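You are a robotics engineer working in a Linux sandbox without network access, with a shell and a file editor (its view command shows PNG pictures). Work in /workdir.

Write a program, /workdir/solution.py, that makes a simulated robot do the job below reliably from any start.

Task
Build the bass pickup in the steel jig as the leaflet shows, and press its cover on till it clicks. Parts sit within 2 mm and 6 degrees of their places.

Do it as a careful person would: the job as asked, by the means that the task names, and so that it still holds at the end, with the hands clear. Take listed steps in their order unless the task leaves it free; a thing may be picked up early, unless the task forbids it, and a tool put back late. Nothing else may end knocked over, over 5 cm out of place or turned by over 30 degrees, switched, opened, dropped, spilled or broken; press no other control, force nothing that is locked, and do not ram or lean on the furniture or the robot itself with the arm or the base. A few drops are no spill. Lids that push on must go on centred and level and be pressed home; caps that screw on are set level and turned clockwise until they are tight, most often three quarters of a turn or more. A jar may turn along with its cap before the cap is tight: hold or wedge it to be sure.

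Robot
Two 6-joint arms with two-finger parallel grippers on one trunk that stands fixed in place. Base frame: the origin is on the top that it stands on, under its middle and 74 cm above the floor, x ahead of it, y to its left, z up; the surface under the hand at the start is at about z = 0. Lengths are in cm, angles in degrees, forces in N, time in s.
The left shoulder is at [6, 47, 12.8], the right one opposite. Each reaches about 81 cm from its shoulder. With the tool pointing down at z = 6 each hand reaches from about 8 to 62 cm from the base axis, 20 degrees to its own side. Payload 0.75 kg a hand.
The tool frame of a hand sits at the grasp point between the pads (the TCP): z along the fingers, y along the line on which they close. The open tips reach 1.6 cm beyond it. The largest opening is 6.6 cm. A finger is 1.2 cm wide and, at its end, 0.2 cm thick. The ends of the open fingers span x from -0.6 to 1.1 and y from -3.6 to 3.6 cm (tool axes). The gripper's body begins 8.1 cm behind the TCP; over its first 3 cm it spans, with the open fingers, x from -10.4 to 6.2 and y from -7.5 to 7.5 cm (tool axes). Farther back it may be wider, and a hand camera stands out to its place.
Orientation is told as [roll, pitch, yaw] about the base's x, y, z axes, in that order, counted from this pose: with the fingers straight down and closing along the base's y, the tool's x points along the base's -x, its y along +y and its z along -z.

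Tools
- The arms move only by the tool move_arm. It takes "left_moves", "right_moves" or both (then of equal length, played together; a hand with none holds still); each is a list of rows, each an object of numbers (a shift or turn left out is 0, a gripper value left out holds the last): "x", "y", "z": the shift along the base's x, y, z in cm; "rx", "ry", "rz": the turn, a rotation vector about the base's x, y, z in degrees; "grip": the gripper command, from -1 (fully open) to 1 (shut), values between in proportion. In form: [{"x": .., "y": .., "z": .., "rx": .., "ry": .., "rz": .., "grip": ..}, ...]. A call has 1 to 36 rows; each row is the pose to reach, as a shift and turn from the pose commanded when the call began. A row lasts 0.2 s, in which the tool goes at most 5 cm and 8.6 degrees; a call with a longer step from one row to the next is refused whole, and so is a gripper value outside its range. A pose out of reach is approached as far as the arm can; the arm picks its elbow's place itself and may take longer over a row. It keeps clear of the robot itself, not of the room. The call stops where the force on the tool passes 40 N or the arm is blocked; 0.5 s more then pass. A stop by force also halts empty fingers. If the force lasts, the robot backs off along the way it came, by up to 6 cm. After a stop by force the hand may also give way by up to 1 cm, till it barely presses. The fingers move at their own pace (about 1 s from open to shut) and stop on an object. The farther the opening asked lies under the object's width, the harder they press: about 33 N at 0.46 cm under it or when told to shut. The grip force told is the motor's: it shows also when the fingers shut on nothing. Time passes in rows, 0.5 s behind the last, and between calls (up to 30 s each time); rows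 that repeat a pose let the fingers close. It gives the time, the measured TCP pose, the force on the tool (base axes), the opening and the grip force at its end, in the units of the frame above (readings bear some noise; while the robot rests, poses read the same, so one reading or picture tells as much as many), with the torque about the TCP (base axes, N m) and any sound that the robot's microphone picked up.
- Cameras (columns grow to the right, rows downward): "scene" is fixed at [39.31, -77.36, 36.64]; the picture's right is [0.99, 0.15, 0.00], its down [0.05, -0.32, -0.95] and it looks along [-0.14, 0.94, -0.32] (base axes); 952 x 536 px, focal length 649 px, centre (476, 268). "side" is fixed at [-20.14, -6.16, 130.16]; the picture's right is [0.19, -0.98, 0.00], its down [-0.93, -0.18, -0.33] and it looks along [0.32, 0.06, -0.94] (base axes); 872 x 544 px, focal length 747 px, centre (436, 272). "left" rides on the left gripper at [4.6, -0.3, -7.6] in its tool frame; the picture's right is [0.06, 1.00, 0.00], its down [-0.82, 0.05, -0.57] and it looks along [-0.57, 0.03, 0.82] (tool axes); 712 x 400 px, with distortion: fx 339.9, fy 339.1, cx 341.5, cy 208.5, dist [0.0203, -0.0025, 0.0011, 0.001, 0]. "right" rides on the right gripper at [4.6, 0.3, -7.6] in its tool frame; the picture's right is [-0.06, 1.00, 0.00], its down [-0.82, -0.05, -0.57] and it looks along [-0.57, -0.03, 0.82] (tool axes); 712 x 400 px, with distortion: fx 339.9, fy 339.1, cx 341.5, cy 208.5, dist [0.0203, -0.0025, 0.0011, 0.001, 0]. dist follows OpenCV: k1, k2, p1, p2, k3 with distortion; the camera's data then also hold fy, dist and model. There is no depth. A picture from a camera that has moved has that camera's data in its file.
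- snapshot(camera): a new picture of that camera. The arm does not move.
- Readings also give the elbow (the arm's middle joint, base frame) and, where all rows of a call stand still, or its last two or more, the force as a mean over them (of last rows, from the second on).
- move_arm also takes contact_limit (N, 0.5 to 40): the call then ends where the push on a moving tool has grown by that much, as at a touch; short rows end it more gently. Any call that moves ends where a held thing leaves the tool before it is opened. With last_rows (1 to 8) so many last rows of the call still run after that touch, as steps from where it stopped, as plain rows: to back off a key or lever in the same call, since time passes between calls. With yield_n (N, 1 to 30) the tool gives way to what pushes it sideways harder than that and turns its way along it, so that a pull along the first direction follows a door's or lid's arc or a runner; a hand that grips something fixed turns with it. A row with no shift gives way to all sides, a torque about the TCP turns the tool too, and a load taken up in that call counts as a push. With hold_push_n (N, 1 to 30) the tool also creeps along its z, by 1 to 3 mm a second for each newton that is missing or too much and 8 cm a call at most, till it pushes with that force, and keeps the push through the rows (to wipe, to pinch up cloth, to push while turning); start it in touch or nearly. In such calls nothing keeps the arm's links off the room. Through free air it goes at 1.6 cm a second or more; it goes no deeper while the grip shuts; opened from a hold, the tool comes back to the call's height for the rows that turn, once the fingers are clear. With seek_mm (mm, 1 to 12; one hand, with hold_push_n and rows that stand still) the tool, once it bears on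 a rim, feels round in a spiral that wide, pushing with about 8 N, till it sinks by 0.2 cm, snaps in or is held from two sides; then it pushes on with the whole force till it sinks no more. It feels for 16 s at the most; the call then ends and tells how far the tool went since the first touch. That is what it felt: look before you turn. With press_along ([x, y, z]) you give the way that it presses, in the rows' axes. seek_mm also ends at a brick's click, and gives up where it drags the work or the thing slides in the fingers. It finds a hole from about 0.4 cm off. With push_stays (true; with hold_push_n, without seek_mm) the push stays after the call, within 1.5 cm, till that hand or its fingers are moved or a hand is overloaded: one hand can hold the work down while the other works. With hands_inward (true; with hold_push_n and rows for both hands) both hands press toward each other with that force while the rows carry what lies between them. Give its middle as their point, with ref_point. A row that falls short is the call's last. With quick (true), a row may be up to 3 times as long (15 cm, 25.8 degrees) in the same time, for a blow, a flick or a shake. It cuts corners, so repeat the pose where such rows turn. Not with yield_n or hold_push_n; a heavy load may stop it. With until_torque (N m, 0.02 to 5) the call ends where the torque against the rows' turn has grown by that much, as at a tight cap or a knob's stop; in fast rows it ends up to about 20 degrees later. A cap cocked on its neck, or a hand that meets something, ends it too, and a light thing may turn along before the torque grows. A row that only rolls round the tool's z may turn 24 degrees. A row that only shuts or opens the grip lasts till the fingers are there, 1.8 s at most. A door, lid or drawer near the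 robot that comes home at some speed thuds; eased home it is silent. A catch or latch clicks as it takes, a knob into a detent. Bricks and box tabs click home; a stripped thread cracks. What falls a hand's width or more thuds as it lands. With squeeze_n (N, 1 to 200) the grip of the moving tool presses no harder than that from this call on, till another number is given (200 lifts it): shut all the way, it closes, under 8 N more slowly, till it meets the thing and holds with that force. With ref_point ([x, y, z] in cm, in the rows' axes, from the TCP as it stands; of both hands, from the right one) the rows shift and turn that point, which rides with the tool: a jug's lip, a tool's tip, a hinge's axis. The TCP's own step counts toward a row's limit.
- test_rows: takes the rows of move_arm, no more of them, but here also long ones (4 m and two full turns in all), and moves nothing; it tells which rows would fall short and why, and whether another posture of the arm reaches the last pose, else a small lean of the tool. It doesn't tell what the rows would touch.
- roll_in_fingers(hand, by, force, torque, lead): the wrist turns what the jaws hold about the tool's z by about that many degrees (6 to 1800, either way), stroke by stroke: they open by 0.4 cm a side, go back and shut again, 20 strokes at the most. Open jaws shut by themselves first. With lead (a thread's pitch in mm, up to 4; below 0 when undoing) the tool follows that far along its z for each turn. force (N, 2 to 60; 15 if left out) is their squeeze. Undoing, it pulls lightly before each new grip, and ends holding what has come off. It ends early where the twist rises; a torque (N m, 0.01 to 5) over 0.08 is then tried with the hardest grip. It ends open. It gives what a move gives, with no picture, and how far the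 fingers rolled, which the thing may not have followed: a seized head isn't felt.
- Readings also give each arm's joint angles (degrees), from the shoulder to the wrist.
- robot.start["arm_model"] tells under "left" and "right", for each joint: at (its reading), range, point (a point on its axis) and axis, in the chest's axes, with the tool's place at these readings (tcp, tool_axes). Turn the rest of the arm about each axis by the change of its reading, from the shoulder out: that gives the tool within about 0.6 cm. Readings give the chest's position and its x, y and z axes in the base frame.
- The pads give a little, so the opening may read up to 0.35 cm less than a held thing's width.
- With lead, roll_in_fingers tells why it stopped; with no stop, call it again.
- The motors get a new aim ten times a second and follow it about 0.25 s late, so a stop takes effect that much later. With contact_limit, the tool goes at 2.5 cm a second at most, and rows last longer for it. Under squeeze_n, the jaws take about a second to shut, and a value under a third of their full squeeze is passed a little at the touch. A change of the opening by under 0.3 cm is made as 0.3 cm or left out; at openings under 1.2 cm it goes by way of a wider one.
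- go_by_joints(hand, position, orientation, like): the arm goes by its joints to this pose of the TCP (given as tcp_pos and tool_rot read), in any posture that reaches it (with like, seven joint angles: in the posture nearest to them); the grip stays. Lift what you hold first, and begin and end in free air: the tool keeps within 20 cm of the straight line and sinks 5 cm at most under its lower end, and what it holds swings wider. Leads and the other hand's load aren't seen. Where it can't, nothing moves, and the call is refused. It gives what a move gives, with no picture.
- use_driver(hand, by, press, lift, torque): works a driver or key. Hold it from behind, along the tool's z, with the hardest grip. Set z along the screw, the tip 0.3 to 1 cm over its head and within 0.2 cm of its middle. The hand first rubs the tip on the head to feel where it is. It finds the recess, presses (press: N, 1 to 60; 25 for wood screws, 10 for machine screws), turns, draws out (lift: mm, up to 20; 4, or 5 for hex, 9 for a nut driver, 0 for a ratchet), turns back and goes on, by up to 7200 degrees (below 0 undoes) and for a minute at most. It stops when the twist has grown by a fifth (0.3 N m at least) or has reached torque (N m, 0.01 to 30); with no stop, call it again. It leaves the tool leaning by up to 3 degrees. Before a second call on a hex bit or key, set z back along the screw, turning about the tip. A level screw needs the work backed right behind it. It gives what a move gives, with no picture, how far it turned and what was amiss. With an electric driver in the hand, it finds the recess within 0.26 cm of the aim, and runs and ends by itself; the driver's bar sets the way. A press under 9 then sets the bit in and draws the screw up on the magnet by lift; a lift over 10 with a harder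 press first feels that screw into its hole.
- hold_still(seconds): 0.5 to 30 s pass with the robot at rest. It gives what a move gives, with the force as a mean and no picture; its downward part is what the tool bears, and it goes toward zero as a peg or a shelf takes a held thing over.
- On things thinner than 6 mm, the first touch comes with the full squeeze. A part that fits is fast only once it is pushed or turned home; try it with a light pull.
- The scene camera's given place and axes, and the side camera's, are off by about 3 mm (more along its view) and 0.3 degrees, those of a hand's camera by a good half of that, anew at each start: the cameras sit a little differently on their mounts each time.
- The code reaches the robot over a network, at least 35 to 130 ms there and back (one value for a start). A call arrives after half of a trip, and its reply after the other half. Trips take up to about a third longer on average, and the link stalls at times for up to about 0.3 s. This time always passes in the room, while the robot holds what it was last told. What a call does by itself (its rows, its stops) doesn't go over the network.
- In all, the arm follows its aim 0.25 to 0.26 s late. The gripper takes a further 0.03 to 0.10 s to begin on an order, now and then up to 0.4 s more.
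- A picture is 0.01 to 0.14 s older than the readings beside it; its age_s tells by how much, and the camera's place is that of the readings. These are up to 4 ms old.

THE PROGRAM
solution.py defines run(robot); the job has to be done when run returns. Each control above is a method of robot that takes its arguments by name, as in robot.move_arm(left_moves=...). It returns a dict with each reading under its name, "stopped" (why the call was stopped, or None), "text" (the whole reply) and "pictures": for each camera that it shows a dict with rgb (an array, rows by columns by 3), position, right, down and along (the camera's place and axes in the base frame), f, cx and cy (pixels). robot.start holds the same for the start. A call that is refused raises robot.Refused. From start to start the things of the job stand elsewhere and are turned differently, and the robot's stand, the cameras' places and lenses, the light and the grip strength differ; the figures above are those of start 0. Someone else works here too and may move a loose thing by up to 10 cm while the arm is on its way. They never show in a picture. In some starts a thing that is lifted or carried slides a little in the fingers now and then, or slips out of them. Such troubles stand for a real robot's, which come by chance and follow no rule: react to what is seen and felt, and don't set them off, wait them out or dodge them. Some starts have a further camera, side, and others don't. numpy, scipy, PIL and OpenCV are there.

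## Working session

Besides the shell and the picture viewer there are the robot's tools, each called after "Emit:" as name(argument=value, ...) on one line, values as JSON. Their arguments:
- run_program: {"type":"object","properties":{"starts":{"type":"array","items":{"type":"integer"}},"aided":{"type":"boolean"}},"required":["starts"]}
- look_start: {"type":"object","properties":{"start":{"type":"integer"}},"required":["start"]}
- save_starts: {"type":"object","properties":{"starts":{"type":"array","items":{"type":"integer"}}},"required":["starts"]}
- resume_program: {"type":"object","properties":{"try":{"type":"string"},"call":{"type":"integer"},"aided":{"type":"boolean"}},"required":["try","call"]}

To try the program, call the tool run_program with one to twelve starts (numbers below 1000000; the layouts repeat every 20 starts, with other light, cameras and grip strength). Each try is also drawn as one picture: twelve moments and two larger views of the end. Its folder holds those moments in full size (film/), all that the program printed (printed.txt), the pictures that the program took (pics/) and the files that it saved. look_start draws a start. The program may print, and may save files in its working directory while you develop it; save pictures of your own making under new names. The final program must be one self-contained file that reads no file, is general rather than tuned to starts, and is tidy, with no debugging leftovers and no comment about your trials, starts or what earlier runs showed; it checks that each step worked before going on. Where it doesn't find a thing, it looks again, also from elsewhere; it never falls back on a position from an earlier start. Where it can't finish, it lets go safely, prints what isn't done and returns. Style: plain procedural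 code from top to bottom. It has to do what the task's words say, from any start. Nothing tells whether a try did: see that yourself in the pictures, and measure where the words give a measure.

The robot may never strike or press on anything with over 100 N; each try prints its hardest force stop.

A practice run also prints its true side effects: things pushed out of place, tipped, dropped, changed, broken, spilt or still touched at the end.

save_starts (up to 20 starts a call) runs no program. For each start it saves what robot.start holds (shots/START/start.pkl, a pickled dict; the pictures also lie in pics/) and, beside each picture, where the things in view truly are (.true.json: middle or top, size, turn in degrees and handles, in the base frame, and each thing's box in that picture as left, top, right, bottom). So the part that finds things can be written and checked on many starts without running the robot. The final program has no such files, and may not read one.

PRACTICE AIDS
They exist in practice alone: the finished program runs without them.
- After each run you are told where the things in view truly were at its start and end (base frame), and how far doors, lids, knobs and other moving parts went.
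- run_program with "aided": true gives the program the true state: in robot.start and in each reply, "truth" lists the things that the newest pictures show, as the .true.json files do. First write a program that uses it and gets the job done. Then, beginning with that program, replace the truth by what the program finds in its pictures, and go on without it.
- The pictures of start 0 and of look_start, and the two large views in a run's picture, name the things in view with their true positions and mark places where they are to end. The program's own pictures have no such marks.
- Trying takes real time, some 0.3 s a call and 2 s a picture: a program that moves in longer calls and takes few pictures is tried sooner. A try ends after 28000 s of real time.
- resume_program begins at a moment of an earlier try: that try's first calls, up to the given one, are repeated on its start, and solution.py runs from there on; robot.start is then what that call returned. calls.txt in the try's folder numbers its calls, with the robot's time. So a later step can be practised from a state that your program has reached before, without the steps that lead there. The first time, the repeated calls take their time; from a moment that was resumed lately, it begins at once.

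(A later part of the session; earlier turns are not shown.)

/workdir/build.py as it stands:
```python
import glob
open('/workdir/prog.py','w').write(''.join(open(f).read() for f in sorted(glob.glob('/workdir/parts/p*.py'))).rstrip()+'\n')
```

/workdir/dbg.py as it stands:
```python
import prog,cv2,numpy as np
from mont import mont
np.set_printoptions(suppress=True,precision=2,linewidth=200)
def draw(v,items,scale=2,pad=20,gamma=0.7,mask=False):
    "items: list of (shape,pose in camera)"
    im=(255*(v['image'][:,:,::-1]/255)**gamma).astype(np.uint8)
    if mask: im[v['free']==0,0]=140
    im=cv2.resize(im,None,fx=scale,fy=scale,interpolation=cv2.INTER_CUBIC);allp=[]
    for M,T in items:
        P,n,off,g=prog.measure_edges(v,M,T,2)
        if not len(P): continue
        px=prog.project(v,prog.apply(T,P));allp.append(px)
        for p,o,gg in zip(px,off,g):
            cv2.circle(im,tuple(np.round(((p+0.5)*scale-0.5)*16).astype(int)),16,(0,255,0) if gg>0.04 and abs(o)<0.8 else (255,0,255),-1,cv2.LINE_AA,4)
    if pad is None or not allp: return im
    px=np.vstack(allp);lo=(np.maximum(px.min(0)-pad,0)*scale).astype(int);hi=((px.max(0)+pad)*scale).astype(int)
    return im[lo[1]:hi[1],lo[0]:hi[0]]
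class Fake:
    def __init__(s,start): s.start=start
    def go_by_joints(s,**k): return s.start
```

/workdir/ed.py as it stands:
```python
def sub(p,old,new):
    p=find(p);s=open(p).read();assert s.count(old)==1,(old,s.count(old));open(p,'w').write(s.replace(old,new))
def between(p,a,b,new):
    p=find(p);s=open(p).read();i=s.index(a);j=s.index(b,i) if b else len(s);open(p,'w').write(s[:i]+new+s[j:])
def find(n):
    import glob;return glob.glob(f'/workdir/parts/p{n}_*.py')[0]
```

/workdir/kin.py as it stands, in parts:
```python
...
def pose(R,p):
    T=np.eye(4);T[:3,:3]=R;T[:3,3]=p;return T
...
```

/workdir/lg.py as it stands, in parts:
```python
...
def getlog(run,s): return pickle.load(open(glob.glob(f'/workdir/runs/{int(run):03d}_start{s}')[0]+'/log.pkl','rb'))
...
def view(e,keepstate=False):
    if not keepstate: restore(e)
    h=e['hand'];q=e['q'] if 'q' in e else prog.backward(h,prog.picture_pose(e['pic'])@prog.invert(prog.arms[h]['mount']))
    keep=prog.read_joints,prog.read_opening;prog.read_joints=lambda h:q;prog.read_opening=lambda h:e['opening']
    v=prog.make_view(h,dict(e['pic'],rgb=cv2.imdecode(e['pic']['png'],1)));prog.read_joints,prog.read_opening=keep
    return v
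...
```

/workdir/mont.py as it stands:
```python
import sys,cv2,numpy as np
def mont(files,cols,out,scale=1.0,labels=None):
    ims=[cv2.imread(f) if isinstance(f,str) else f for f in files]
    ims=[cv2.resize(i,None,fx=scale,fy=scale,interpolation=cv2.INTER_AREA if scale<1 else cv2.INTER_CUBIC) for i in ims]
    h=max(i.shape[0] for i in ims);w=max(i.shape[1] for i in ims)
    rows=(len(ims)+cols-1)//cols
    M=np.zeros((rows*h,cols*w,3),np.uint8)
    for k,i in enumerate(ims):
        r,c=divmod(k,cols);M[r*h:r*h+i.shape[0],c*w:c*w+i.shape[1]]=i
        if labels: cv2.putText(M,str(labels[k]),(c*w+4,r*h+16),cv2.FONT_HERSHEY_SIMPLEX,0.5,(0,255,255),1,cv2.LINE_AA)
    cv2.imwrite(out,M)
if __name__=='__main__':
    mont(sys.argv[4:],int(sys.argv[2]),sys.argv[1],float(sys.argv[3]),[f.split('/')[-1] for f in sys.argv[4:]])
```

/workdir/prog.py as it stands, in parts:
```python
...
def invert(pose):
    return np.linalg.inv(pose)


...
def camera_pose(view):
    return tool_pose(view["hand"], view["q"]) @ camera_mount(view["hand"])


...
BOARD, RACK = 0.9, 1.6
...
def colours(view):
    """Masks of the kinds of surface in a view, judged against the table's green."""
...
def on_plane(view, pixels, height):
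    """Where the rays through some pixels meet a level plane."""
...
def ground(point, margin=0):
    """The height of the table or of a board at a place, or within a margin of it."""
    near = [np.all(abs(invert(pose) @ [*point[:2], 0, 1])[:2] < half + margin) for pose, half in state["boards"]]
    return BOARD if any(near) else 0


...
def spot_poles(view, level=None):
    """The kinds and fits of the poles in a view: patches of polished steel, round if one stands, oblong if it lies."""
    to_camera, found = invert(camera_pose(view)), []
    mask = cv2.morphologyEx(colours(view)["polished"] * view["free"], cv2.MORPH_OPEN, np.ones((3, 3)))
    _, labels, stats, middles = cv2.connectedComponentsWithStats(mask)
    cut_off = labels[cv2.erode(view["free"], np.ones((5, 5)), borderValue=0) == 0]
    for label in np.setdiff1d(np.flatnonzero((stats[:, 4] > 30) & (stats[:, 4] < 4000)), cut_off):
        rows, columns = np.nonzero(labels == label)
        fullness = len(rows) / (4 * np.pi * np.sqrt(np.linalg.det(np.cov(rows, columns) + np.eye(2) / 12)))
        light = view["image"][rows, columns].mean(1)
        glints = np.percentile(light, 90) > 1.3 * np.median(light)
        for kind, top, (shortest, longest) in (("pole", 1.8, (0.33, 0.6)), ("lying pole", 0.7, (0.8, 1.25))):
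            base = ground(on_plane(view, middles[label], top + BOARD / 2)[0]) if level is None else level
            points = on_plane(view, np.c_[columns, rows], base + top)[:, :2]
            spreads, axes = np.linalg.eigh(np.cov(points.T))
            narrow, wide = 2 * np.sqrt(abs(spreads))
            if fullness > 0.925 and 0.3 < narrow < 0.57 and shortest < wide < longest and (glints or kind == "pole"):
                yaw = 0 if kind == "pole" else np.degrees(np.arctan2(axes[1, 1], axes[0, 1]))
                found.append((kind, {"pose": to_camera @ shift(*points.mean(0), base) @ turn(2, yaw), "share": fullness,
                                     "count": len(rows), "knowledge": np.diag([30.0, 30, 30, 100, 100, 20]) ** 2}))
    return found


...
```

```bash
cd /workdir; sed -n 290,530p parts/p7*.py; cat harness.py lg.py lf.sh dev_wrapper.py
```

```text
        see_held(view, leeway)
    part = invert(state["held"][2] @ camera_mount(hand))
    aim = see_work(view, kind, seat, part) @ seat
    miss = to_twist(invert(aim) @ part)
    sideways = np.hypot(*miss[:2]) + abs(miss[5]) * max(SIZE[kind][0] - 1, 0) / 2
    if kind == "pole" and not leeway and abs(see_pole_top(view)[1]) > 0.08:
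        sideways = np.inf
    return camera_pose(view) @ aim, sideways, miss[2]


def release_height(seat):
    """How far over its seat the held part is when the opening fingers just have room."""
    _, kind, grasp = state["held"]
    lifts = np.arange(0, 1.1, 0.04)
    free = room_around(shift(z=lifts) @ work_pose() @ seat @ grasp, SIZE[kind][1] + GAP_TO_LET_GO) > 0.1
    if not free.any() or lifts[np.argmax(free)] > RIMS[kind][-1] + 0.15:
        raise Trouble("the %s is held so that the fingers have no room" % kind)
    return lifts[np.argmax(free)]


def first_stop(seat):
    """The tool's pose for a first look: over the seat or, for a pole, with the jig's bright steel behind it."""
    hand, kind, grasp = state["held"]
    part = shift(z=RIMS[kind][0] + 1.2) @ seat
    if kind == "pole":
        middle, eye = part[:3, 3] + [0, 0, 0.9], (part @ grasp @ camera_mount(hand))[:3, 3]
        behind = eye + (middle - eye) * (eye[2] - 2) / (eye[2] - middle[2])
        aside = shift(y=np.sign(seat[1, 3]) * 3.5 - behind[1]) @ part
        if reachable(joints_for(hand, work_pose() @ aside @ grasp)):
            part = aside
    return work_pose() @ part @ grasp


def line_up(seat, rim, leeway):
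    """Brings the held part to hover over a rim, by what the camera shows. Returns the seat's pose if that works."""
    hand, kind, _ = state["held"]
    aim, sideways, height = take_aim(seat, leeway)
    for step in range(3):
        grasp = state["held"][2]
        hover = shift(z=rim + 0.45) @ aim @ grasp
        if sideways > 0.5:
            glide(hand, shift(z=0.6) @ hover)
        if sideways > 0.5 or height > rim + 0.65:
            dip(hand, hover, 0.3 * (rim == RIMS[kind][0]))
        else:
            settle(hand, hover, invert(grasp)[:3, 3], 0.06, 0.22)
        aim, sideways, height = take_aim(seat)
        if sideways < 0.13 + 0.03 * step:
            return aim
        if sideways == np.inf:
            break
    glide(hand, shift(z=0.5) @ tool_now(hand))
    return None


def lower(seat, aim, rim, depth):
    """Lowers the held part to a height over its seat. Returns the seat's pose unless it catches on the rim."""
    hand, kind, grasp = state["held"]
    dip(hand, shift(z=depth) @ aim @ grasp)
    for step in range(3):
        aim, sideways, height = take_aim(seat)
        grasp = state["held"][2]
        inside = height < min(rim - 0.27, depth + 0.4) and sideways < 0.22
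        would_drop = depth > rim - 0.45 and height < rim + 0.1 and sideways < 0.08 + 0.015 * step
        if inside or would_drop:
            return aim
        if step == 2 or sideways > (0.14 if kind == "pole" else 0.35):
            break
        if kind != "pole" and sideways > 0.08:
            settle(hand, shift(z=height) @ aim @ grasp, invert(grasp)[:3, 3], 0.04, 1, 1)
        if height > depth + 0.2 and (kind == "pole" or sideways < 0.08 or height > rim + 0.1):
            glide(hand, shift(z=depth - height) @ tool_now(hand), pace=0.3, learn=0)
    glide(hand, shift(z=max(rim + 1.0 - height, 0.3)) @ tool_now(hand), pace=0.6)
    return None


def pass_rim(seat, rim):
    """Lowers the held part past a rim, and a pole on down its hole. Lifts it and aims anew where it catches."""
    hand, kind, _ = state["held"]
    for attempt in range(5):
        if attempt and kind == "pole":
            glide(hand, first_stop(seat))
        aim = line_up(seat, rim, 0.05 if attempt else 0.2)
        lift = release_height(seat)
        if aim is not None:
            aim = lower(seat, aim, rim, max(lift, rim - 0.55))
        if aim is not None and kind == "pole" and lift < rim - 0.7:
            aim = lower(seat, aim, rim, lift)
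        if aim is not None:
            return
    raise Trouble("the %s does not go into its seat" % kind)


def insert(seat):
    """Carries the held part to its seat, lowers it in and lets go."""
    hand, kind, grasp = state["held"]
    seat = seat @ plan_placing(hand, kind, grasp, work_pose() @ seat)[1]
    travel(hand, first_stop(seat), load=outline(kind, invert(grasp)))
    for rim in RIMS[kind]:
        pass_rim(seat, rim)
    let_go(GAP_TO_LET_GO)


def look_for_lost(kind, place):
    if np.linalg.norm(place[:2] - state["jig"][:2]) < 12:
        review(kind)
    look_about(place)


def inspect(kind, number):
    """Checks the part that was just let go, from another side too if in doubt. One that sits badly counts as loose."""
    hand, seat = state["working"], seat_of(kind, number)
    place = (work_pose() @ seat)[:3, 3]
    set_opening(hand, WIDEST)
    view = look(hand)
    if kind == "pole":
        error = np.eye(4) if holds_pole(view, seat) else None
    else:
        error = see_seated(view, kind, seat)
        if error is None or not sits_well(kind, error):
            for view in look_at(place[0], place[1], 9, 5):
                error = see_seated(view, kind, seat)
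    if error is None:
        look_for_lost(kind, place)
        raise Trouble("the %s does not show in its seat" % kind)
    if not sits_well(kind, error):
        state["things"].append({"kind": kind, "pose": work_pose() @ seat @ error, "merit": 1, "lean": 0.1,
                                "spread": np.diag([0.2, 0.2, 0.2, 0.1, 0.1, 0.05]) ** 2})
        raise Trouble("the %s sits badly" % kind)
    if kind == "plate":
        note_offset(error)
    state["built"].append((kind, number))
    if kind == "pole" and not missing(kind):
        review(kind)


def free_hand():
    """After some trouble: puts down what is still held, or looks for what was lost."""
    if "held" in state:
        hand, kind, _ = state["held"]
        if holds(hand, kind):
            put_down()
        else:
            place = tool_now(hand)[:3, 3]
            let_go(GAP_TO_TAKE)
            look_for_lost(kind.split()[-1], place)


def steps_left():
    return [step for step in STEPS if step not in state["built"]]


def fit_part(kind, number):
    """Takes a loose part of this kind and puts it in its seat, or first where it is better to take.

    Returns whether there was such a part.
    """
    seat = work_pose() @ seat_of(kind, number)
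    thing = choose(kind, seat)
    if thing is None:
        return False
    pick_up(thing, seat)
    ways = ways_to_hold(kind, seat)
    if thing["kind"] == "lying pole":
        stand_up()
    elif plan_placing(*state["held"], seat)[0] > min(placing for _, placing in ways.values()) + DETOUR + 1:
        hand, spot, pitch = min(ways, key=lambda way: sum(ways[way]))
        put_down((hand, grasp_pose(kind, 0, spot, pitch, 0)))
    else:
        insert(seat_of(kind, number))
        inspect(kind, number)
    return True


def build():
    """Fits the parts in their order, and goes on after troubles for as long as the work gains ground."""
    most, rounds = 0, 0
    while rounds < 12:
        try:
            free_hand()
            if not steps_left() or not fit_part(*steps_left()[0]):
                return
        except Trouble as trouble:
            print(trouble)
        rounds = 0 if len(state["built"]) > most else rounds + 1
        most = max(most, len(state["built"]))


def press_cover():
    """Presses on the middle of the cover with the shut fingertips. Returns whether it clicked."""
    seat = work_pose() @ seat_of("cover", 0)
    spin, pitch = grid([0, 180, 90, 270], [0, -8, 8, -16, 16, -24, 24])
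    presses = shift(z=SIZE["cover"][2]) @ turn(2, spin) @ turn(1, pitch) @ TOOL_DOWN @ shift(*-PINCH)
    tools = seat @ presses
    cost = (pitch / 12) ** 2 + 0.5 * (spin % 180 > 0) + crowding_cost(room_around(shift(z=1) @ tools, 0))
    costs = {hand: cost + posture_cost(hand, tools) + 0.4 * (hand != state["working"]) for hand in SIDE}
    hand = min(costs, key=lambda hand: costs[hand].min())
    best = costs[hand].argmin()
    take_turn(hand)
    for force in (22, 26, 30):
        travel(hand, shift(z=3) @ tools[best], WIDEST)
        view = look(hand)
        cover = track(view, MODELS["cover"], [invert(camera_pose(view)) @ seat], [0.3, 0.3, 0.3, 0.03, 0.03, 0.03], 20)
        set_opening(hand, 0)
        glide(hand, shift(z=0.1) @ camera_pose(view) @ cover["pose"] @ presses[best], pace=0.6)
        state["reply"] = state["robot"].move_arm(**{hand + "_moves": [{"z": 0}] * 20}, hold_push_n=force)
        sound = str(state["reply"].get("heard"))
        back_off(hand)
        if "snap" in sound or "click" in sound:
            return True
    return False


def withdraw():
    """Leaves the hands empty and clear of the work."""
    for _ in range(4):
        try:
            free_hand()
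            park(state["working"])
            return
        except Trouble as trouble:
            print(trouble)


def run(robot):
    wake(robot)
    try:
        survey()
        build()
        if not steps_left() and press_cover():
            state["clicked"] = True
    except Trouble as trouble:
        print(trouble)
    withdraw()
    if state.get("clicked"):
        print("The pickup is built and its cover has clicked home.")
    else:
        print("Not done:", *("%s %d," % (kind, number + 1) for kind, number in steps_left()), "pressing the cover home.")
"dev only: logs what prog does"
import sys,time,pickle,copy,traceback,builtins;sys.path.insert(0,'/workdir')
import numpy as np,prog,cv2
cv2.setNumThreads(1)
class Cap(BaseException): pass
LIM={'t0':time.time(),'troubles':0,'max':12,'real':2700}
np.set_printoptions(suppress=True,precision=2,linewidth=200)
LOG=[];CALLS=[0];LINES=[];TRUTH=[[]]
NAME={'plate':'base plate','bar':'ferrite bar','coil':'wound coil','pole':'pole piece','lying pole':'pole piece','cover':'pickup cover'}
def say(*a):
    l='%4.0f #%d v%d '%(prog.state['reply']['time'],CALLS[0],len(LOG)-1)+' '.join(str(x) for x in a)
    open('log.txt','a').write(l+'\n')
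def snap_state(): return copy.deepcopy(({k:v for k,v in prog.state.items() if k not in('robot','reply')},prog.arms))
def wrap(name,after=None,before=None):
    if not hasattr(prog,name): return
    f=getattr(prog,name)
    def g(*a,**k):
        if before: before(*a,**k)
        try: r=f(*a,**k)
        except prog.Trouble as e:
            if not getattr(e,'said',0): say('TROUBLE in',name,e);e.said=1;LIM['troubles']+=name!='plan_grasp'
            raise
        if after: after(r,*a,**k)
        return r
    setattr(prog,name,g)
class Proxy:
    def __init__(s,r): s.r=r;s.start=r.start;s.Refused=r.Refused
    def __getattr__(s,n):
        f=getattr(s.r,n)
        def g(**k):
            if LIM['troubles']>LIM['max'] or time.time()-LIM['t0']>LIM['real']: raise Cap()
            CALLS[0]+=1;r=f(**k)
            if n=='snapshot':
                h=k['camera'];p=dict(r['pictures'][h]);import cv2
                p['png']=cv2.imencode('.png',p.pop('rgb'),[cv2.IMWRITE_PNG_COMPRESSION,1])[1];TRUTH[0]=r.get('truth') or []
                LOG.append(dict(hand=h,pic=p,q=prog.read_joints(h) if h in prog.SIDE else 0,opening=prog.read_opening(h) if h in prog.SIDE else 0,state=snap_state(),fits=[],truth=r.get('truth'),call=CALLS[0],by=sys._getframe(2).f_code.co_name))
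            elif 'hold_push_n' in k: say('PUSH',k['hold_push_n'],r.get('heard'),r['stopped'],r['left_force'],r['right_force'])
            elif n=='move_arm' and ('short' in r['text'] or 'reach' in r['text']): say('SHORT',[l for l in r['text'].split('\n') if 'short' in l or 'reach' in l],[prog.read_joints(h).round(0) for h in prog.SIDE if h+'_moves' in k],[prog.read_pose(h)[:3,3] for h in prog.SIDE if h+'_moves' in k])
            elif r.get('stopped') or r.get('heard'):
                say('REPLY',n,r.get('stopped'),r.get('heard'))
            return r
        return g
def tw(T):
    t=prog.to_twist(T);return 'mm %s deg %s'%(np.round(t[:3]*10,1),np.round(np.degrees(t[3:]),1))
def tr(kind,pose):
    T=TRUTH[0]['things'] if isinstance(TRUTH[0],dict) else TRUTH[0]
    m=prog.apply(pose,[[0,0,0.9 if kind=='plate' else prog.SIZE[kind][2]/2]])[0]
    T=[t for t in T if t.get('name')==NAME[kind]]
    if not T: return ''
    t=min(T,key=lambda t:np.linalg.norm(m-t['centre']));return '| est-true %s tilt %.0f/%s'%(np.round(m-t['centre'],1),prog.tilt(pose),t.get('tilt'))
def setup():
    best={};P=prog;S=prog.state
    def mer(r,m): best.setdefault('l',[]).append((r,m['share'],m['count']))
    wrap('merit',mer)
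    def b():
        m=max(best.get('l',[(0,0,0)]));return 'sh %.2f/%d'%m[1:]
    def clr(*a,**k): best.clear()
    def keep(tag,shape,pose): LOG[-1]['fits'].append((tag,shape,pose))
    N={}
    def work(r,v,*a): keep('work',P.work_model(['jig']+S['built']),r);N['work']='work %s off %s %s'%(np.round((P.invert(P.work_pose())@P.camera_pose(v)@r)[:3,3]*10,1),np.round(S['offset'][:2,3]*10,1),b())
    wrap('see_work',work,clr)
    def h0(v,*a): clr();N['g']=S['held'][2]
    def held(r,v,*a):
        h,k,g=S['held'];keep('held',P.HELD_POLE if k=='pole' else P.MODELS[k],P.invert(g@P.camera_mount(h)))
        say('   held',tw(N['g']@P.invert(g)),b(),'pinch',P.apply(g,[P.PINCH])[0],'w',v['opening'])
    wrap('see_held',held,h0)
    wrap('take_aim',lambda r,*a:say('  aim side %.2f h %.2f'%r[1:],N.pop('top',''),N['work'],tr(S['held'][1],P.tool_now(S['held'][0])@P.invert(S['held'][2])),'F',S['reply'][S['held'][0]+'_force']))
    wrap('see_again',lambda r,v,t:(keep('again',t['kind'],P.invert(P.camera_pose(v))@t['pose']),say('  again %.2f'%r,t['kind'],P.middle_of(t),b(),tr(t['kind'],t['pose']))),clr)
    wrap('settle',lambda r,*a,**k:say('   settle mm',np.round(r[:3]*10,1),np.round(np.degrees(r[3:]),1)))
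    wrap('pick_up',lambda r,t,*a:say(' picked',S['held'][0],'w',P.read_opening(S['held'][0]),'pinch',P.apply(S['held'][2],[P.PINCH])[0],'axis',S['held'][2][:3,2],'q',P.read_joints(S['held'][0]).round(0)))
    wrap('release_height',lambda r,*a:say('   lift %.2f'%r))
    wrap('clear_place',lambda r,h,k,*a:say(' place',k,r[:2,3],round(P.heading(r))))
    wrap('see_seated',lambda r,v,k,s:(r is not None and keep('insp',k,LOG[-1]['fits'][-1][2]@s@r),say(' seated',k,None if r is None else tw(r),b(),tr(k,P.work_pose()@s@(np.eye(4) if r is None else r)))))
    wrap('holds_pole',lambda r,v,s:say(' hole',s[:2,3],r))
    wrap('review',lambda r,k:say(' reviewed',k,[n for kk,n in S['built'] if kk==k]))
    wrap('lower',lambda r,*a:say('  lowered',r is not None,'%.2f'%a[-1]));wrap('see_pole_top',lambda r,v:N.update(top='top %.2f %.2f'%(r[0]['share'],r[1])))
    def check(k='press',n=0):
        say('PART',k,n);pickle.dump(snap_state(),open('ck_%d.pkl'%CALLS[0],'wb'))
    wrap('fit_part',None,check);wrap('press_cover',lambda r:say('clicked',r),check)
    def things(): return ' '.join('%s%s%.2f'%(t['kind'][:2],np.round(P.middle_of(t),1),t['merit']) for t in S['things'])
    wrap('survey',lambda r:say('survey jig',S['jig'],'leaflet',np.round(S['leaflet'],1),[(p[:2,3],round(P.heading(p)),h) for p,h in S['boards']],[len(P.arms[h]['jig sightings']) for h in P.SIDE],things()))
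    wrap('look_about',lambda r,p:say(' looked about',p,things()))
    wrap('search',lambda r,*a:say(' searched',a,things()))
    for n in ('insert','glide','travel','send','plan_grasp','approach','inspect','put_down'): wrap(n)
def go(robot,body=None):
    setup();t=time.time()
    try: (body or prog.run)(Proxy(robot))
    except Cap: print('CAPPED',LIM['troubles'])
    except Exception: print(traceback.format_exc()[-900:])
    pickle.dump(LOG,open('log.pkl','wb'))
    print('end t',prog.state['reply']['time'],'real',round(time.time()-t),'built',len(prog.state['built']),'calls',CALLS[0],'pics',len(LOG))

def resume(robot,path):
    st,ar=pickle.load(open(path,'rb'));prog.state.clear();prog.state.update(st,robot=robot,reply=robot.start);prog.arms.clear();prog.arms.update(ar)
    for h in ar: ar[h].setdefault('refused',[])
import sys;sys.path.insert(0,'/workdir')
import pickle,glob,cv2,numpy as np,prog
from dbg import *
def getlog(run,s): return pickle.load(open(glob.glob(f'/workdir/runs/{int(run):03d}_start{s}')[0]+'/log.pkl','rb'))
def restore(e):
    import copy
    st,ar=copy.deepcopy(e['state']);prog.state.clear();prog.state.update(st);prog.arms.clear();prog.arms.update(ar)
    for h in ar: ar[h].setdefault('refused',[])
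def view(e,keepstate=False):
    if not keepstate: restore(e)
    h=e['hand'];q=e['q'] if 'q' in e else prog.backward(h,prog.picture_pose(e['pic'])@prog.invert(prog.arms[h]['mount']))
    keep=prog.read_joints,prog.read_opening;prog.read_joints=lambda h:q;prog.read_opening=lambda h:e['opening']
    v=prog.make_view(h,dict(e['pic'],rgb=cv2.imdecode(e['pic']['png'],1)));prog.read_joints,prog.read_opening=keep
    return v
def shp(s): return prog.MODELS[s] if isinstance(s,str) else s
if __name__=='__main__':
    # lg.py RUN START SCALE[:x0:y0:x1:y1] k...
    L=getlog(sys.argv[1],sys.argv[2]);ks=[int(k) for k in sys.argv[4:]];a=sys.argv[3].split(':');sc=float(a[0])
    x0,y0,x1,y1=[int(int(v)*sc) for v in (a[1:] or (0,0,712,400))]
    ims=[draw(view(L[k]),[(shp(f[1]),f[2]) for f in L[k]['fits']],scale=sc,pad=None)[y0:y1,x0:x1] for k in ks]
    mont(ims,max(1,int(1600/(x1-x0))),'/workdir/tmp/v.png',1,ks)
#!/bin/bash
# lf.sh RUN START FROM_T TO_T
awk -v a=$3 -v b=$4 '$1>=a && $1<=b' runs/$(printf %03d $1)_start$2/log.txt | grep -v "lift" | sed 's/off \[[^]]*\]//; s/  */ /g; s/est-true/e-t/' | cut -c1-${W:-175}
import sys;sys.path.insert(0,'/workdir')
import harness
def run(robot): harness.go(robot)
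```

```bash
cd /workdir; cp -r parts parts_c9; cat dbg.py | head -60; ./lf.sh 40 48 0 2000 | grep -n -A3 -B3 "again inf" | head -80
```

```text
import prog,cv2,numpy as np
from mont import mont
np.set_printoptions(suppress=True,precision=2,linewidth=200)
def draw(v,items,scale=2,pad=20,gamma=0.7,mask=False):
    "items: list of (shape,pose in camera)"
    im=(255*(v['image'][:,:,::-1]/255)**gamma).astype(np.uint8)
    if mask: im[v['free']==0,0]=140
    im=cv2.resize(im,None,fx=scale,fy=scale,interpolation=cv2.INTER_CUBIC);allp=[]
    for M,T in items:
        P,n,off,g=prog.measure_edges(v,M,T,2)
        if not len(P): continue
        px=prog.project(v,prog.apply(T,P));allp.append(px)
        for p,o,gg in zip(px,off,g):
            cv2.circle(im,tuple(np.round(((p+0.5)*scale-0.5)*16).astype(int)),16,(0,255,0) if gg>0.04 and abs(o)<0.8 else (255,0,255),-1,cv2.LINE_AA,4)
    if pad is None or not allp: return im
    px=np.vstack(allp);lo=(np.maximum(px.min(0)-pad,0)*scale).astype(int);hi=((px.max(0)+pad)*scale).astype(int)
    return im[lo[1]:hi[1],lo[0]:hi[0]]
class Fake:
    def __init__(s,start): s.start=start
    def go_by_joints(s,**k): return s.start
174- 676 #360 v114 hole [ 0.9 -1.18] True
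175- 676 #360 v114 PART pole 7
176- 689 #365 v115 again 0.12 lying pole [46.03 -8.3 0.52] sh 0.00/0 | e-t [ 0.5 -0.1 0. ] tilt 0/90
177: 692 #367 v116 again inf lying pole [46.03 -8.3 0.52] sh 0.00/0 | e-t [ 0.5 -0.1 0. ] tilt 0/90
178- 705 #373 v118 looked about [46.03 -8.3 0.52] co[ 38.4 -12.5 2.2]0.95 ly[46. -8.3 0.5]0.93
179- 705 #373 v118 TROUBLE in approach the lying pole is not where it was
180- 705 #373 v118 PART pole 7
181- 713 #376 v119 again 0.09 lying pole [46.04 -8.25 0.42] sh 0.00/0 | e-t [ 0.5 -0. -0.1] tilt 0/90
182: 716 #378 v120 again inf lying pole [46.04 -8.25 0.42] sh 0.00/0 | e-t [ 0.5 -0. -0.1] tilt 0/90
183- 729 #384 v122 looked about [46.04 -8.25 0.42] co[ 38.4 -12.5 2.2]0.95 ly[46. -8.3 0.5]0.94
184- 729 #384 v122 TROUBLE in approach the lying pole is not where it was
185- 729 #384 v122 PART pole 7
186- 737 #387 v123 again 0.10 lying pole [46.05 -8.27 0.4 ] sh 0.00/0 | e-t [ 0.6 -0.1 -0.1] tilt 0/90
187: 740 #389 v124 again inf lying pole [46.05 -8.27 0.4 ] sh 0.00/0 | e-t [ 0.6 -0.1 -0.1] tilt 0/90
188- 753 #395 v126 looked about [46.05 -8.27 0.4 ] co[ 38.4 -12.5 2.2]0.95 ly[46. -8.3 0.5]0.93
189- 753 #395 v126 TROUBLE in approach the lying pole is not where it was
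190- 753 #395 v126 PART pole 7
191- 761 #398 v127 again 0.09 lying pole [46.05 -8.25 0.42] sh 0.00/0 | e-t [ 0.5 -0.1 -0.1] tilt 0/90
192: 764 #400 v128 again inf lying pole [46.05 -8.25 0.42] sh 0.00/0 | e-t [ 0.5 -0.1 -0.1] tilt 0/90
193- 776 #406 v130 looked about [46.05 -8.25 0.42] co[ 38.4 -12.5 2.2]0.95 ly[46. -8.3 0.5]0.93
194- 776 #406 v130 TROUBLE in approach the lying pole is not where it was
195- 776 #406 v130 PART pole 7
196- 784 #409 v131 again 0.07 lying pole [46.04 -8.28 0.42] sh 0.00/0 | e-t [ 0.5 -0.1 -0.1] tilt 0/90
197: 787 #411 v132 again inf lying pole [46.04 -8.28 0.42] sh 0.00/0 | e-t [ 0.5 -0.1 -0.1] tilt 0/90
198- 800 #417 v134 looked about [46.04 -8.28 0.42] co[ 38.4 -12.5 2.2]0.95 ly[46. -8.3 0.5]0.93
199- 800 #417 v134 TROUBLE in approach the lying pole is not where it was
200- 800 #417 v134 PART pole 7
201- 808 #420 v135 again 0.11 lying pole [46.04 -8.27 0.39] sh 0.00/0 | e-t [ 0.5 -0.1 -0.1] tilt 0/90
202: 811 #422 v136 again inf lying pole [46.04 -8.27 0.39] sh 0.00/0 | e-t [ 0.5 -0.1 -0.1] tilt 0/90
203- 824 #428 v138 looked about [46.04 -8.27 0.39] co[ 38.4 -12.5 2.2]0.95 ly[46. -8.4 0.5]0.94
204- 824 #428 v138 TROUBLE in approach the lying pole is not where it was
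205- 824 #428 v138 PART pole 7
206- 832 #431 v139 again 0.12 lying pole [46.03 -8.28 0.4 ] sh 0.00/0 | e-t [ 0.5 -0.1 -0.1] tilt 0/90
207: 835 #433 v140 again inf lying pole [46.03 -8.28 0.4 ] sh 0.00/0 | e-t [ 0.5 -0.1 -0.1] tilt 0/90
208- 847 #439 v142 looked about [46.03 -8.28 0.4 ] co[ 38.4 -12.5 2.2]0.95 ly[46. -8.3 0.5]0.92
209- 847 #439 v142 TROUBLE in approach the lying pole is not where it was
210- 847 #439 v142 PART pole 7
211- 856 #442 v143 again 0.13 lying pole [46.05 -8.24 0.4 ] sh 0.00/0 | e-t [ 0.5 -0. -0.1] tilt 0/90
212: 859 #444 v144 again inf lying pole [46.05 -8.24 0.4 ] sh 0.00/0 | e-t [ 0.5 -0. -0.1] tilt 0/90
213- 871 #450 v146 looked about [46.05 -8.24 0.4 ] co[ 38.4 -12.5 2.2]0.95 ly[46. -8.3 0.5]0.93
214- 871 #450 v146 TROUBLE in approach the lying pole is not where it was
215- 871 #450 v146 PART pole 7
216- 879 #453 v147 again 0.08 lying pole [46.03 -8.25 0.45] sh 0.00/0 | e-t [ 0.5 -0.1 -0.1] tilt 0/90
217: 882 #455 v148 again inf lying pole [46.03 -8.25 0.45] sh 0.00/0 | e-t [ 0.5 -0.1 -0.1] tilt 0/90
218- 895 #461 v150 looked about [46.03 -8.25 0.45] co[ 38.4 -12.5 2.2]0.95 ly[46. -8.3 0.5]0.94
219- 895 #461 v150 TROUBLE in approach the lying pole is not where it was
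220- 895 #461 v150 PART pole 7
221- 903 #464 v151 again 0.11 lying pole [46.05 -8.25 0.42] sh 0.00/0 | e-t [ 0.5 -0.1 -0.1] tilt 0/90
222: 906 #466 v152 again inf lying pole [46.05 -8.25 0.42] sh 0.00/0 | e-t [ 0.5 -0.1 -0.1] tilt 0/90
223- 918 #472 v154 looked about [46.05 -8.25 0.42] co[ 38.4 -12.5 2.2]0.95 ly[46. -8.3 0.5]0.94
224- 918 #472 v154 TROUBLE in approach the lying pole is not where it was
225- 918 #472 v154 PART pole 7
226- 927 #475 v155 again 0.10 lying pole [46.03 -8.25 0.42] sh 0.00/0 | e-t [ 0.5 -0. -0.1] tilt 0/90
227: 930 #477 v156 again inf lying pole [46.03 -8.25 0.42] sh 0.00/0 | e-t [ 0.5 -0. -0.1] tilt 0/90
228- 942 #483 v158 looked about [46.03 -8.25 0.42] co[ 38.4 -12.5 2.2]0.95 ly[46. -8.3 0.5]0.94
229- 942 #483 v158 TROUBLE in approach the lying pole is not where it was
230- 942 #483 v158 PART pole 7
231- 950 #486 v159 again 0.12 lying pole [46.05 -8.24 0.4 ] sh 0.00/0 | e-t [ 0.6 -0. -0.1] tilt 0/90
232: 953 #488 v160 again inf lying pole [46.05 -8.24 0.4 ] sh 0.00/0 | e-t [ 0.6 -0. -0.1] tilt 0/90
233- 966 #494 v162 looked about [46.05 -8.24 0.4 ] co[ 38.4 -12.5 2.2]0.95 ly[46. -8.3 0.5]0.94
234- 966 #494 v162 TROUBLE in approach the lying pole is not where it was
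```

```bash
cd /workdir; cat > t55.py <<'E'
from lg import *
P=prog
for run,s,ks in ((40,48,(116,120)),(40,59,(114,117))):
    L=getlog(run,s)
    for k in ks:
        v=view(L[k]);f=L[k]['fits'][-1];pose=P.camera_pose(v)@f[2]
        mask=cv2.morphologyEx(P.colours(v)["polished"]*v["free"],cv2.MORPH_OPEN,np.ones((3,3)))
        _,labels,stats,middles=cv2.connectedComponentsWithStats(mask)
        cut_off = labels[cv2.erode(v["free"], np.ones((5, 5)), borderValue=0) == 0]
        for label in np.flatnonzero((stats[:,4]>200)&(stats[:,4]<9000)):
            rows,columns=np.nonzero(labels==label)
            fullness = len(rows) / (4 * np.pi * np.sqrt(np.linalg.det(np.cov(rows, columns) + np.eye(2) / 12)))
            light = v["image"][rows, columns].mean(1)
            pts=P.on_plane(v,np.c_[columns,rows],pose[2,3]+0.7)[:,:2]
            sp,_=np.linalg.eigh(np.cov(pts.T))
            print(s,k,stats[label],label in cut_off,'full %.3f'%fullness,'glint %.2f'%(np.percentile(light,90)/np.median(light)),2*np.sqrt(sp),pts.mean(0),pose[:3,3])
E
python3 t55.py
```

```text
48 116 [334 102  26  55 995] False full 0.894 glint 1.41 [0.39 1.  ] [46.1  -8.17] [46.03 -8.3   0.04]
48 120 [333 106  25  54 948] False full 0.897 glint 1.45 [0.38 1.  ] [46.07 -8.19] [46.04 -8.25 -0.05]
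59 114 [331  33  21  47 810] False full 0.954 glint 1.25 [0.43 1.03] [15.75 -8.42] [15.76 -8.33  0.11]
59 114 [178 350  30  50 597] True full 0.868 glint 1.06 [ 0.96 10.11] [41.88 25.54] [15.76 -8.33  0.11]
59 114 [ 406  374  143   26 1744] True full 0.703 glint 1.16 [5.24 9.99] [ 6.7  40.74] [15.76 -8.33  0.11]
59 117 [333  35  19  46 779] False full 0.960 glint 1.22 [0.41 1.02] [15.76 -8.41] [15.73 -8.39  0.09]
59 117 [178 350  33  50 768] True full 0.901 glint 1.06 [ 1.18 10.32] [42.12 25.53] [15.73 -8.39  0.09]
59 117 [ 409  375  140   25 1609] True full 0.711 glint 1.14 [4.77 9.95] [ 6.7  40.78] [15.73 -8.39  0.09]
```

```bash
cd /workdir; cat > e6.py <<'E'
from ed import *
sub(4,'''    """The kinds and fits of the poles in a view: patches of polished steel, round if one stands, oblong if it lies."""
    to_camera, found = invert(camera_pose(view)), []
''','''    """The kinds and fits of the poles in a view: patches of polished steel, round if one stands, oblong if it lies.

    A pole that is known to rest at some level may show less cleanly.
    """
    to_camera, found, known = invert(camera_pose(view)), [], level is not None
''')
sub(4,'''            base = ground(on_plane(view, middles[label], top + BOARD / 2)[0]) if level is None else level
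''','''            base = level if known else ground(on_plane(view, middles[label], top + BOARD / 2)[0])
''')
sub(4,'''            if fullness > 0.925 and 0.3 < narrow < 0.57 and shortest < wide < longest and (glints or kind == "pole"):
''','''            clean = fullness > 0.84 if known else fullness > 0.925 and (glints or kind == "pole")
            if clean and 0.3 < narrow < 0.57 and shortest < wide < longest:
''')
E
python3 e6.py; python3 build.py; grep -n "TROUBLE\|REPLY\|SHORT" runs/040_start50/log.txt runs/040_start56/log.txt | cut -c1-250
```

```text
runs/040_start50/log.txt:127: 496 #262 v85 TROUBLE in pick_up the fingers missed the pole
runs/040_start56/log.txt:84: 340 #177 v57 SHORT ["left hand out of reach, approached as far as the arm can: row 4 (row 4: the arm would meet the robot's body; short by 0.8 cm and 1.0 degrees)"] [array([ 76.,  16., 103.,   2.,  48., 162.])] [array([16
runs/040_start56/log.txt:85: 344 #179 v57 TROUBLE in send the left arm was stopped: it fell short
runs/040_start56/log.txt:172: 580 #313 v99 TROUBLE in approach the pole is not where it was
```

```bash
cd /workdir; ./lf.sh 40 50 470 540; echo; W=330 ./lf.sh 40 56 320 380; echo; ./lf.sh 40 56 560 600; grep survey runs/040_start56/log.txt | cut -c1-600
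```

```text
 470 #247 v81 aim side 0.01 h 0.82 top 0.85 -0.00 work [-0.3 -0. 0.2] sh 0.72/205 | e-t [-0. -0.2 -0.1] tilt 0/0 F [2.2, 4.9, 4.8]
 470 #247 v81 lowered True 0.85
 472 #249 v82 aim side 0.05 h 0.20 top 0.87 -0.00 work [-0.2 0.2 0.5] sh 0.69/205 | e-t [-0.1 -0.1 -0. ] tilt 0/0 F [0.0, -0.2, 5.0]
 472 #249 v82 lowered True 0.20
 479 #253 v83 hole [0.9 1.18] True
 479 #253 v83 PART pole 3
 486 #256 v84 again 0.01 pole [ 21.69 -23.24 0.93] sh 0.00/0 | e-t [-0.2 -0.1 0. ] tilt 0/0
 489 #258 v85 again 0.02 pole [ 21.7 -23.22 0.93] sh 0.00/0 | e-t [-0.2 -0.1 0. ] tilt 0/0
 494 #261 v85 settle mm [-0.7 -0.6 -1. ] [-0. -0. 0.1]
 496 #262 v85 TROUBLE in pick_up the fingers missed the pole
 506 #268 v87 looked about [ 22.69 -23.25 2.63] co[41.9 -7.1 2.2]0.95 ly[25. -2.9 0.5]0.92 po[ 18.2 -25.3 0.9]0.96 po[ 25.3 -26.7 0.9]0.95 ly[ 35.3 -21.2 0.5]0.95 po[ 14.4 -22
 506 #268 v87 PART pole 3
 509 #270 v88 again 0.02 pole [ 18.19 -25.26 0.95] sh 0.00/0 | e-t [-0.2 -0.1 0. ] tilt 0/0
 512 #272 v89 again 0.02 pole [ 18.19 -25.24 0.95] sh 0.00/0 | e-t [-0.2 -0. 0.1] tilt 0/0
 518 #276 v89 settle mm [ 0.2 -0.3 0.3] [-0.1 0.2 0.2]
 520 #277 v89 picked right w 0.81 pinch [-0.02 0. 1.36] axis [-0.4 0. -0.91] q [ 45. 6. 129. 21. 63. 33.]
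 527 #280 v90 held mm [ 0.3 -0.1 0. ] deg [-0. -0. -0.] sh 0.99/56 pinch [-0.04 0.01 1.36] w 0.81
 527 #280 v90 aim side 2.28 h 1.99 top 0.99 0.03 work [-0.1 -0.6 0.1] sh 0.84/126 | e-t [-0.1 -0.1 -0. ] tilt 0/1 F [4.9, 6.7, -0.6]
 531 #283 v91 aim side 0.15 h 1.39 top 0.91 0.00 work [-0.2 -0.3 0.9] sh 0.75/208 | e-t [-0.1 -0.2 0.1] tilt 0/1 F [2.3, 3.3, 3.8]
 533 #284 v91 settle mm [ 0. -0.3 -0.8] [ 0.2 -0. -0.1]
 533 #285 v92 aim side 0.05 h 1.96 top 0.91 0.00 work [-0.2 -0.3 0.6] sh 0.71/210 | e-t [-0.1 -0.2 0. ] tilt 0/0 F [-10.2, -15.6, -4.2]
 535 #287 v93 aim side 0.03 h 0.92 top 0.89 0.00 work [-0.1 -0. 0.6] sh 0.74/209 | e-t [-0.1 -0.1 -0. ] tilt 0/0 F [3.3, 5.3, 3.7]
 535 #287 v93 lowered True 0.85
 537 #289 v94 aim side 0.03 h 0.30 top 0.88 0.00 work [-0.1 -0.1 0.7] sh 0.73/210 | e-t [-0.2 -0.1 0.1] tilt 0/0 F [2.5, 4.1, 4.0]
 537 #289 v94 lowered True 0.24

 321 #166 v55 again 0.03 coil [18.59 15.46 1.73] sh 0.80/133 | e-t [-0. 0.1 0.1] tilt 8/0
 328 #170 v55 settle mm [-0.6 0.7 0.6] [ 0.2 0.2 -0.2]
 330 #171 v55 picked left w 2.18 pinch [-0.93 0. 0.93] axis [-0.27 0. -0.96] q [ 58. 11. 118. 20. 59. 29.]
 338 #174 v56 held mm [0.2 0.4 0.6] deg [3.5 1. 0.1] sh 0.87/114 pinch [-0.96 0.01 0.86] w 2.18
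 338 #174 v56 aim side 0.46 h 1.64 work [ 0.2 -1.2 0.8] sh 0.77/80 | e-t [0. 0.2 0.2] tilt 3/8 F [-1.2, 5.7, -1.3]
 340 #176 v57 held mm [ 0. 0.5 -0.1] deg [ 2.4 -0.1 0. ] sh 0.89/110 pinch [-0.96 -0. 0.87] w 2.18
 340 #176 v57 aim side 0.36 h 0.90 work [ 0.2 -1.2 0.4] sh 0.89/62 | e-t [-0. 0.2 0.1] tilt 3/5 F [-1.4, 6.8, 2.0]
 340 #177 v57 SHORT ["left hand out of reach, approached as far as the arm can: row 4 (row 4: the arm would meet the robot's body; short by 0.8 cm and 1.0 degrees)"] [array([ 76., 16., 103., 2., 48., 162.])] [array([16.46, 3.49, 5.77])]
 344 #179 v57 TROUBLE in send the left arm was stopped: it fell short
 344 #179 v57 place coil [25. 4.] -90
 360 #185 v57 settle mm [-0.9 0.9 -1.8] [ 0.6 0.3 -0.1]
 364 #187 v57 PART coil 1
 370 #189 v58 again 0.28 coil [25.05 3.73 0.61] sh 0.96/107 | e-t [-0.1 -0.1 -0.1] tilt 1/0
 376 #191 v59 again 0.21 coil [25.07 3.87 0.77] sh 0.92/119 | e-t [-0. 0.1 0.1] tilt 0/0

 565 #305 v95 hole [2.7 1.18] True
 565 #305 v95 PART pole 4
 571 #307 v96 again 0.04 pole [16.93 -8.9 1.86] sh 0.00/0 | e-t [-0.2 0.2 0.1] tilt 0/0
 574 #309 v97 again inf pole [16.93 -8.9 1.86] sh 0.00/0 | e-t [-0.2 0.2 0.1] tilt 0/0
 580 #313 v99 looked about [16.93 -8.9 1.86] co[ 23.4 -15.1 2.2]0.95 po[ 1.8 -25.4 0.9]0.88 po[ 5.5 -28.5 0.9]0.93 po[ 9.8 -32.2 0.9]0.91 po[16.9 -8.9 1.8]0.94
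 580 #313 v99 TROUBLE in approach the pole is not where it was
 580 #313 v99 PART pole 4
 584 #315 v100 again 0.03 pole [16.95 -8.93 1.84] sh 0.00/0 | e-t [-0.1 0.2 0. ] tilt 0/0
 588 #317 v101 again 0.02 pole [16.97 -8.93 1.85] sh 0.00/0 | e-t [-0.1 0.2 0. ] tilt 0/0
 594 #321 v101 settle mm [1.1 0.1 0.6] [-0.3 -0.1 -0.3]
 596 #322 v101 picked right w 0.78 pinch [-0.11 0. 1.28] axis [-0.28 0. -0.96] q [ 67. 21. 101. 12. 65. 55.]
 118 #63 v23 survey jig [14.89  3.2  89.9 ] leaflet [ 33. -19.  25.] [(array([16.87, 23.5 ]), 0, array([12.5 ,  8.62])), (array([ 17.42, -15.31]), 3, array([12.54,  8.59]))] [5, 6] co[ 23.4 -15.    2.2]0.95 pl[25.8 23.5  1.5]0.96 co[30.2 30.8  1.7]0.87 co[18.5 15.5  1.8]0.87 ba[ 7.2 23.6  2.1]0.87 ba[11.7 23.4  1.6]0.77 po[  1.8 -25.4   0.9]0.88 po[  5.5 -28.4   0.9]0.87 po[  9.8 -32.2   0.9]0.87 po[ 25.  -22.2   1.8]0.93 po[ 28.  -22.1   1.8]0.92 po[ 13.9 -16.4   1.8]0.91 po[16.9 -8.9  1.8]0.92 po[ 17.8 -13.    1.8]0.92
```

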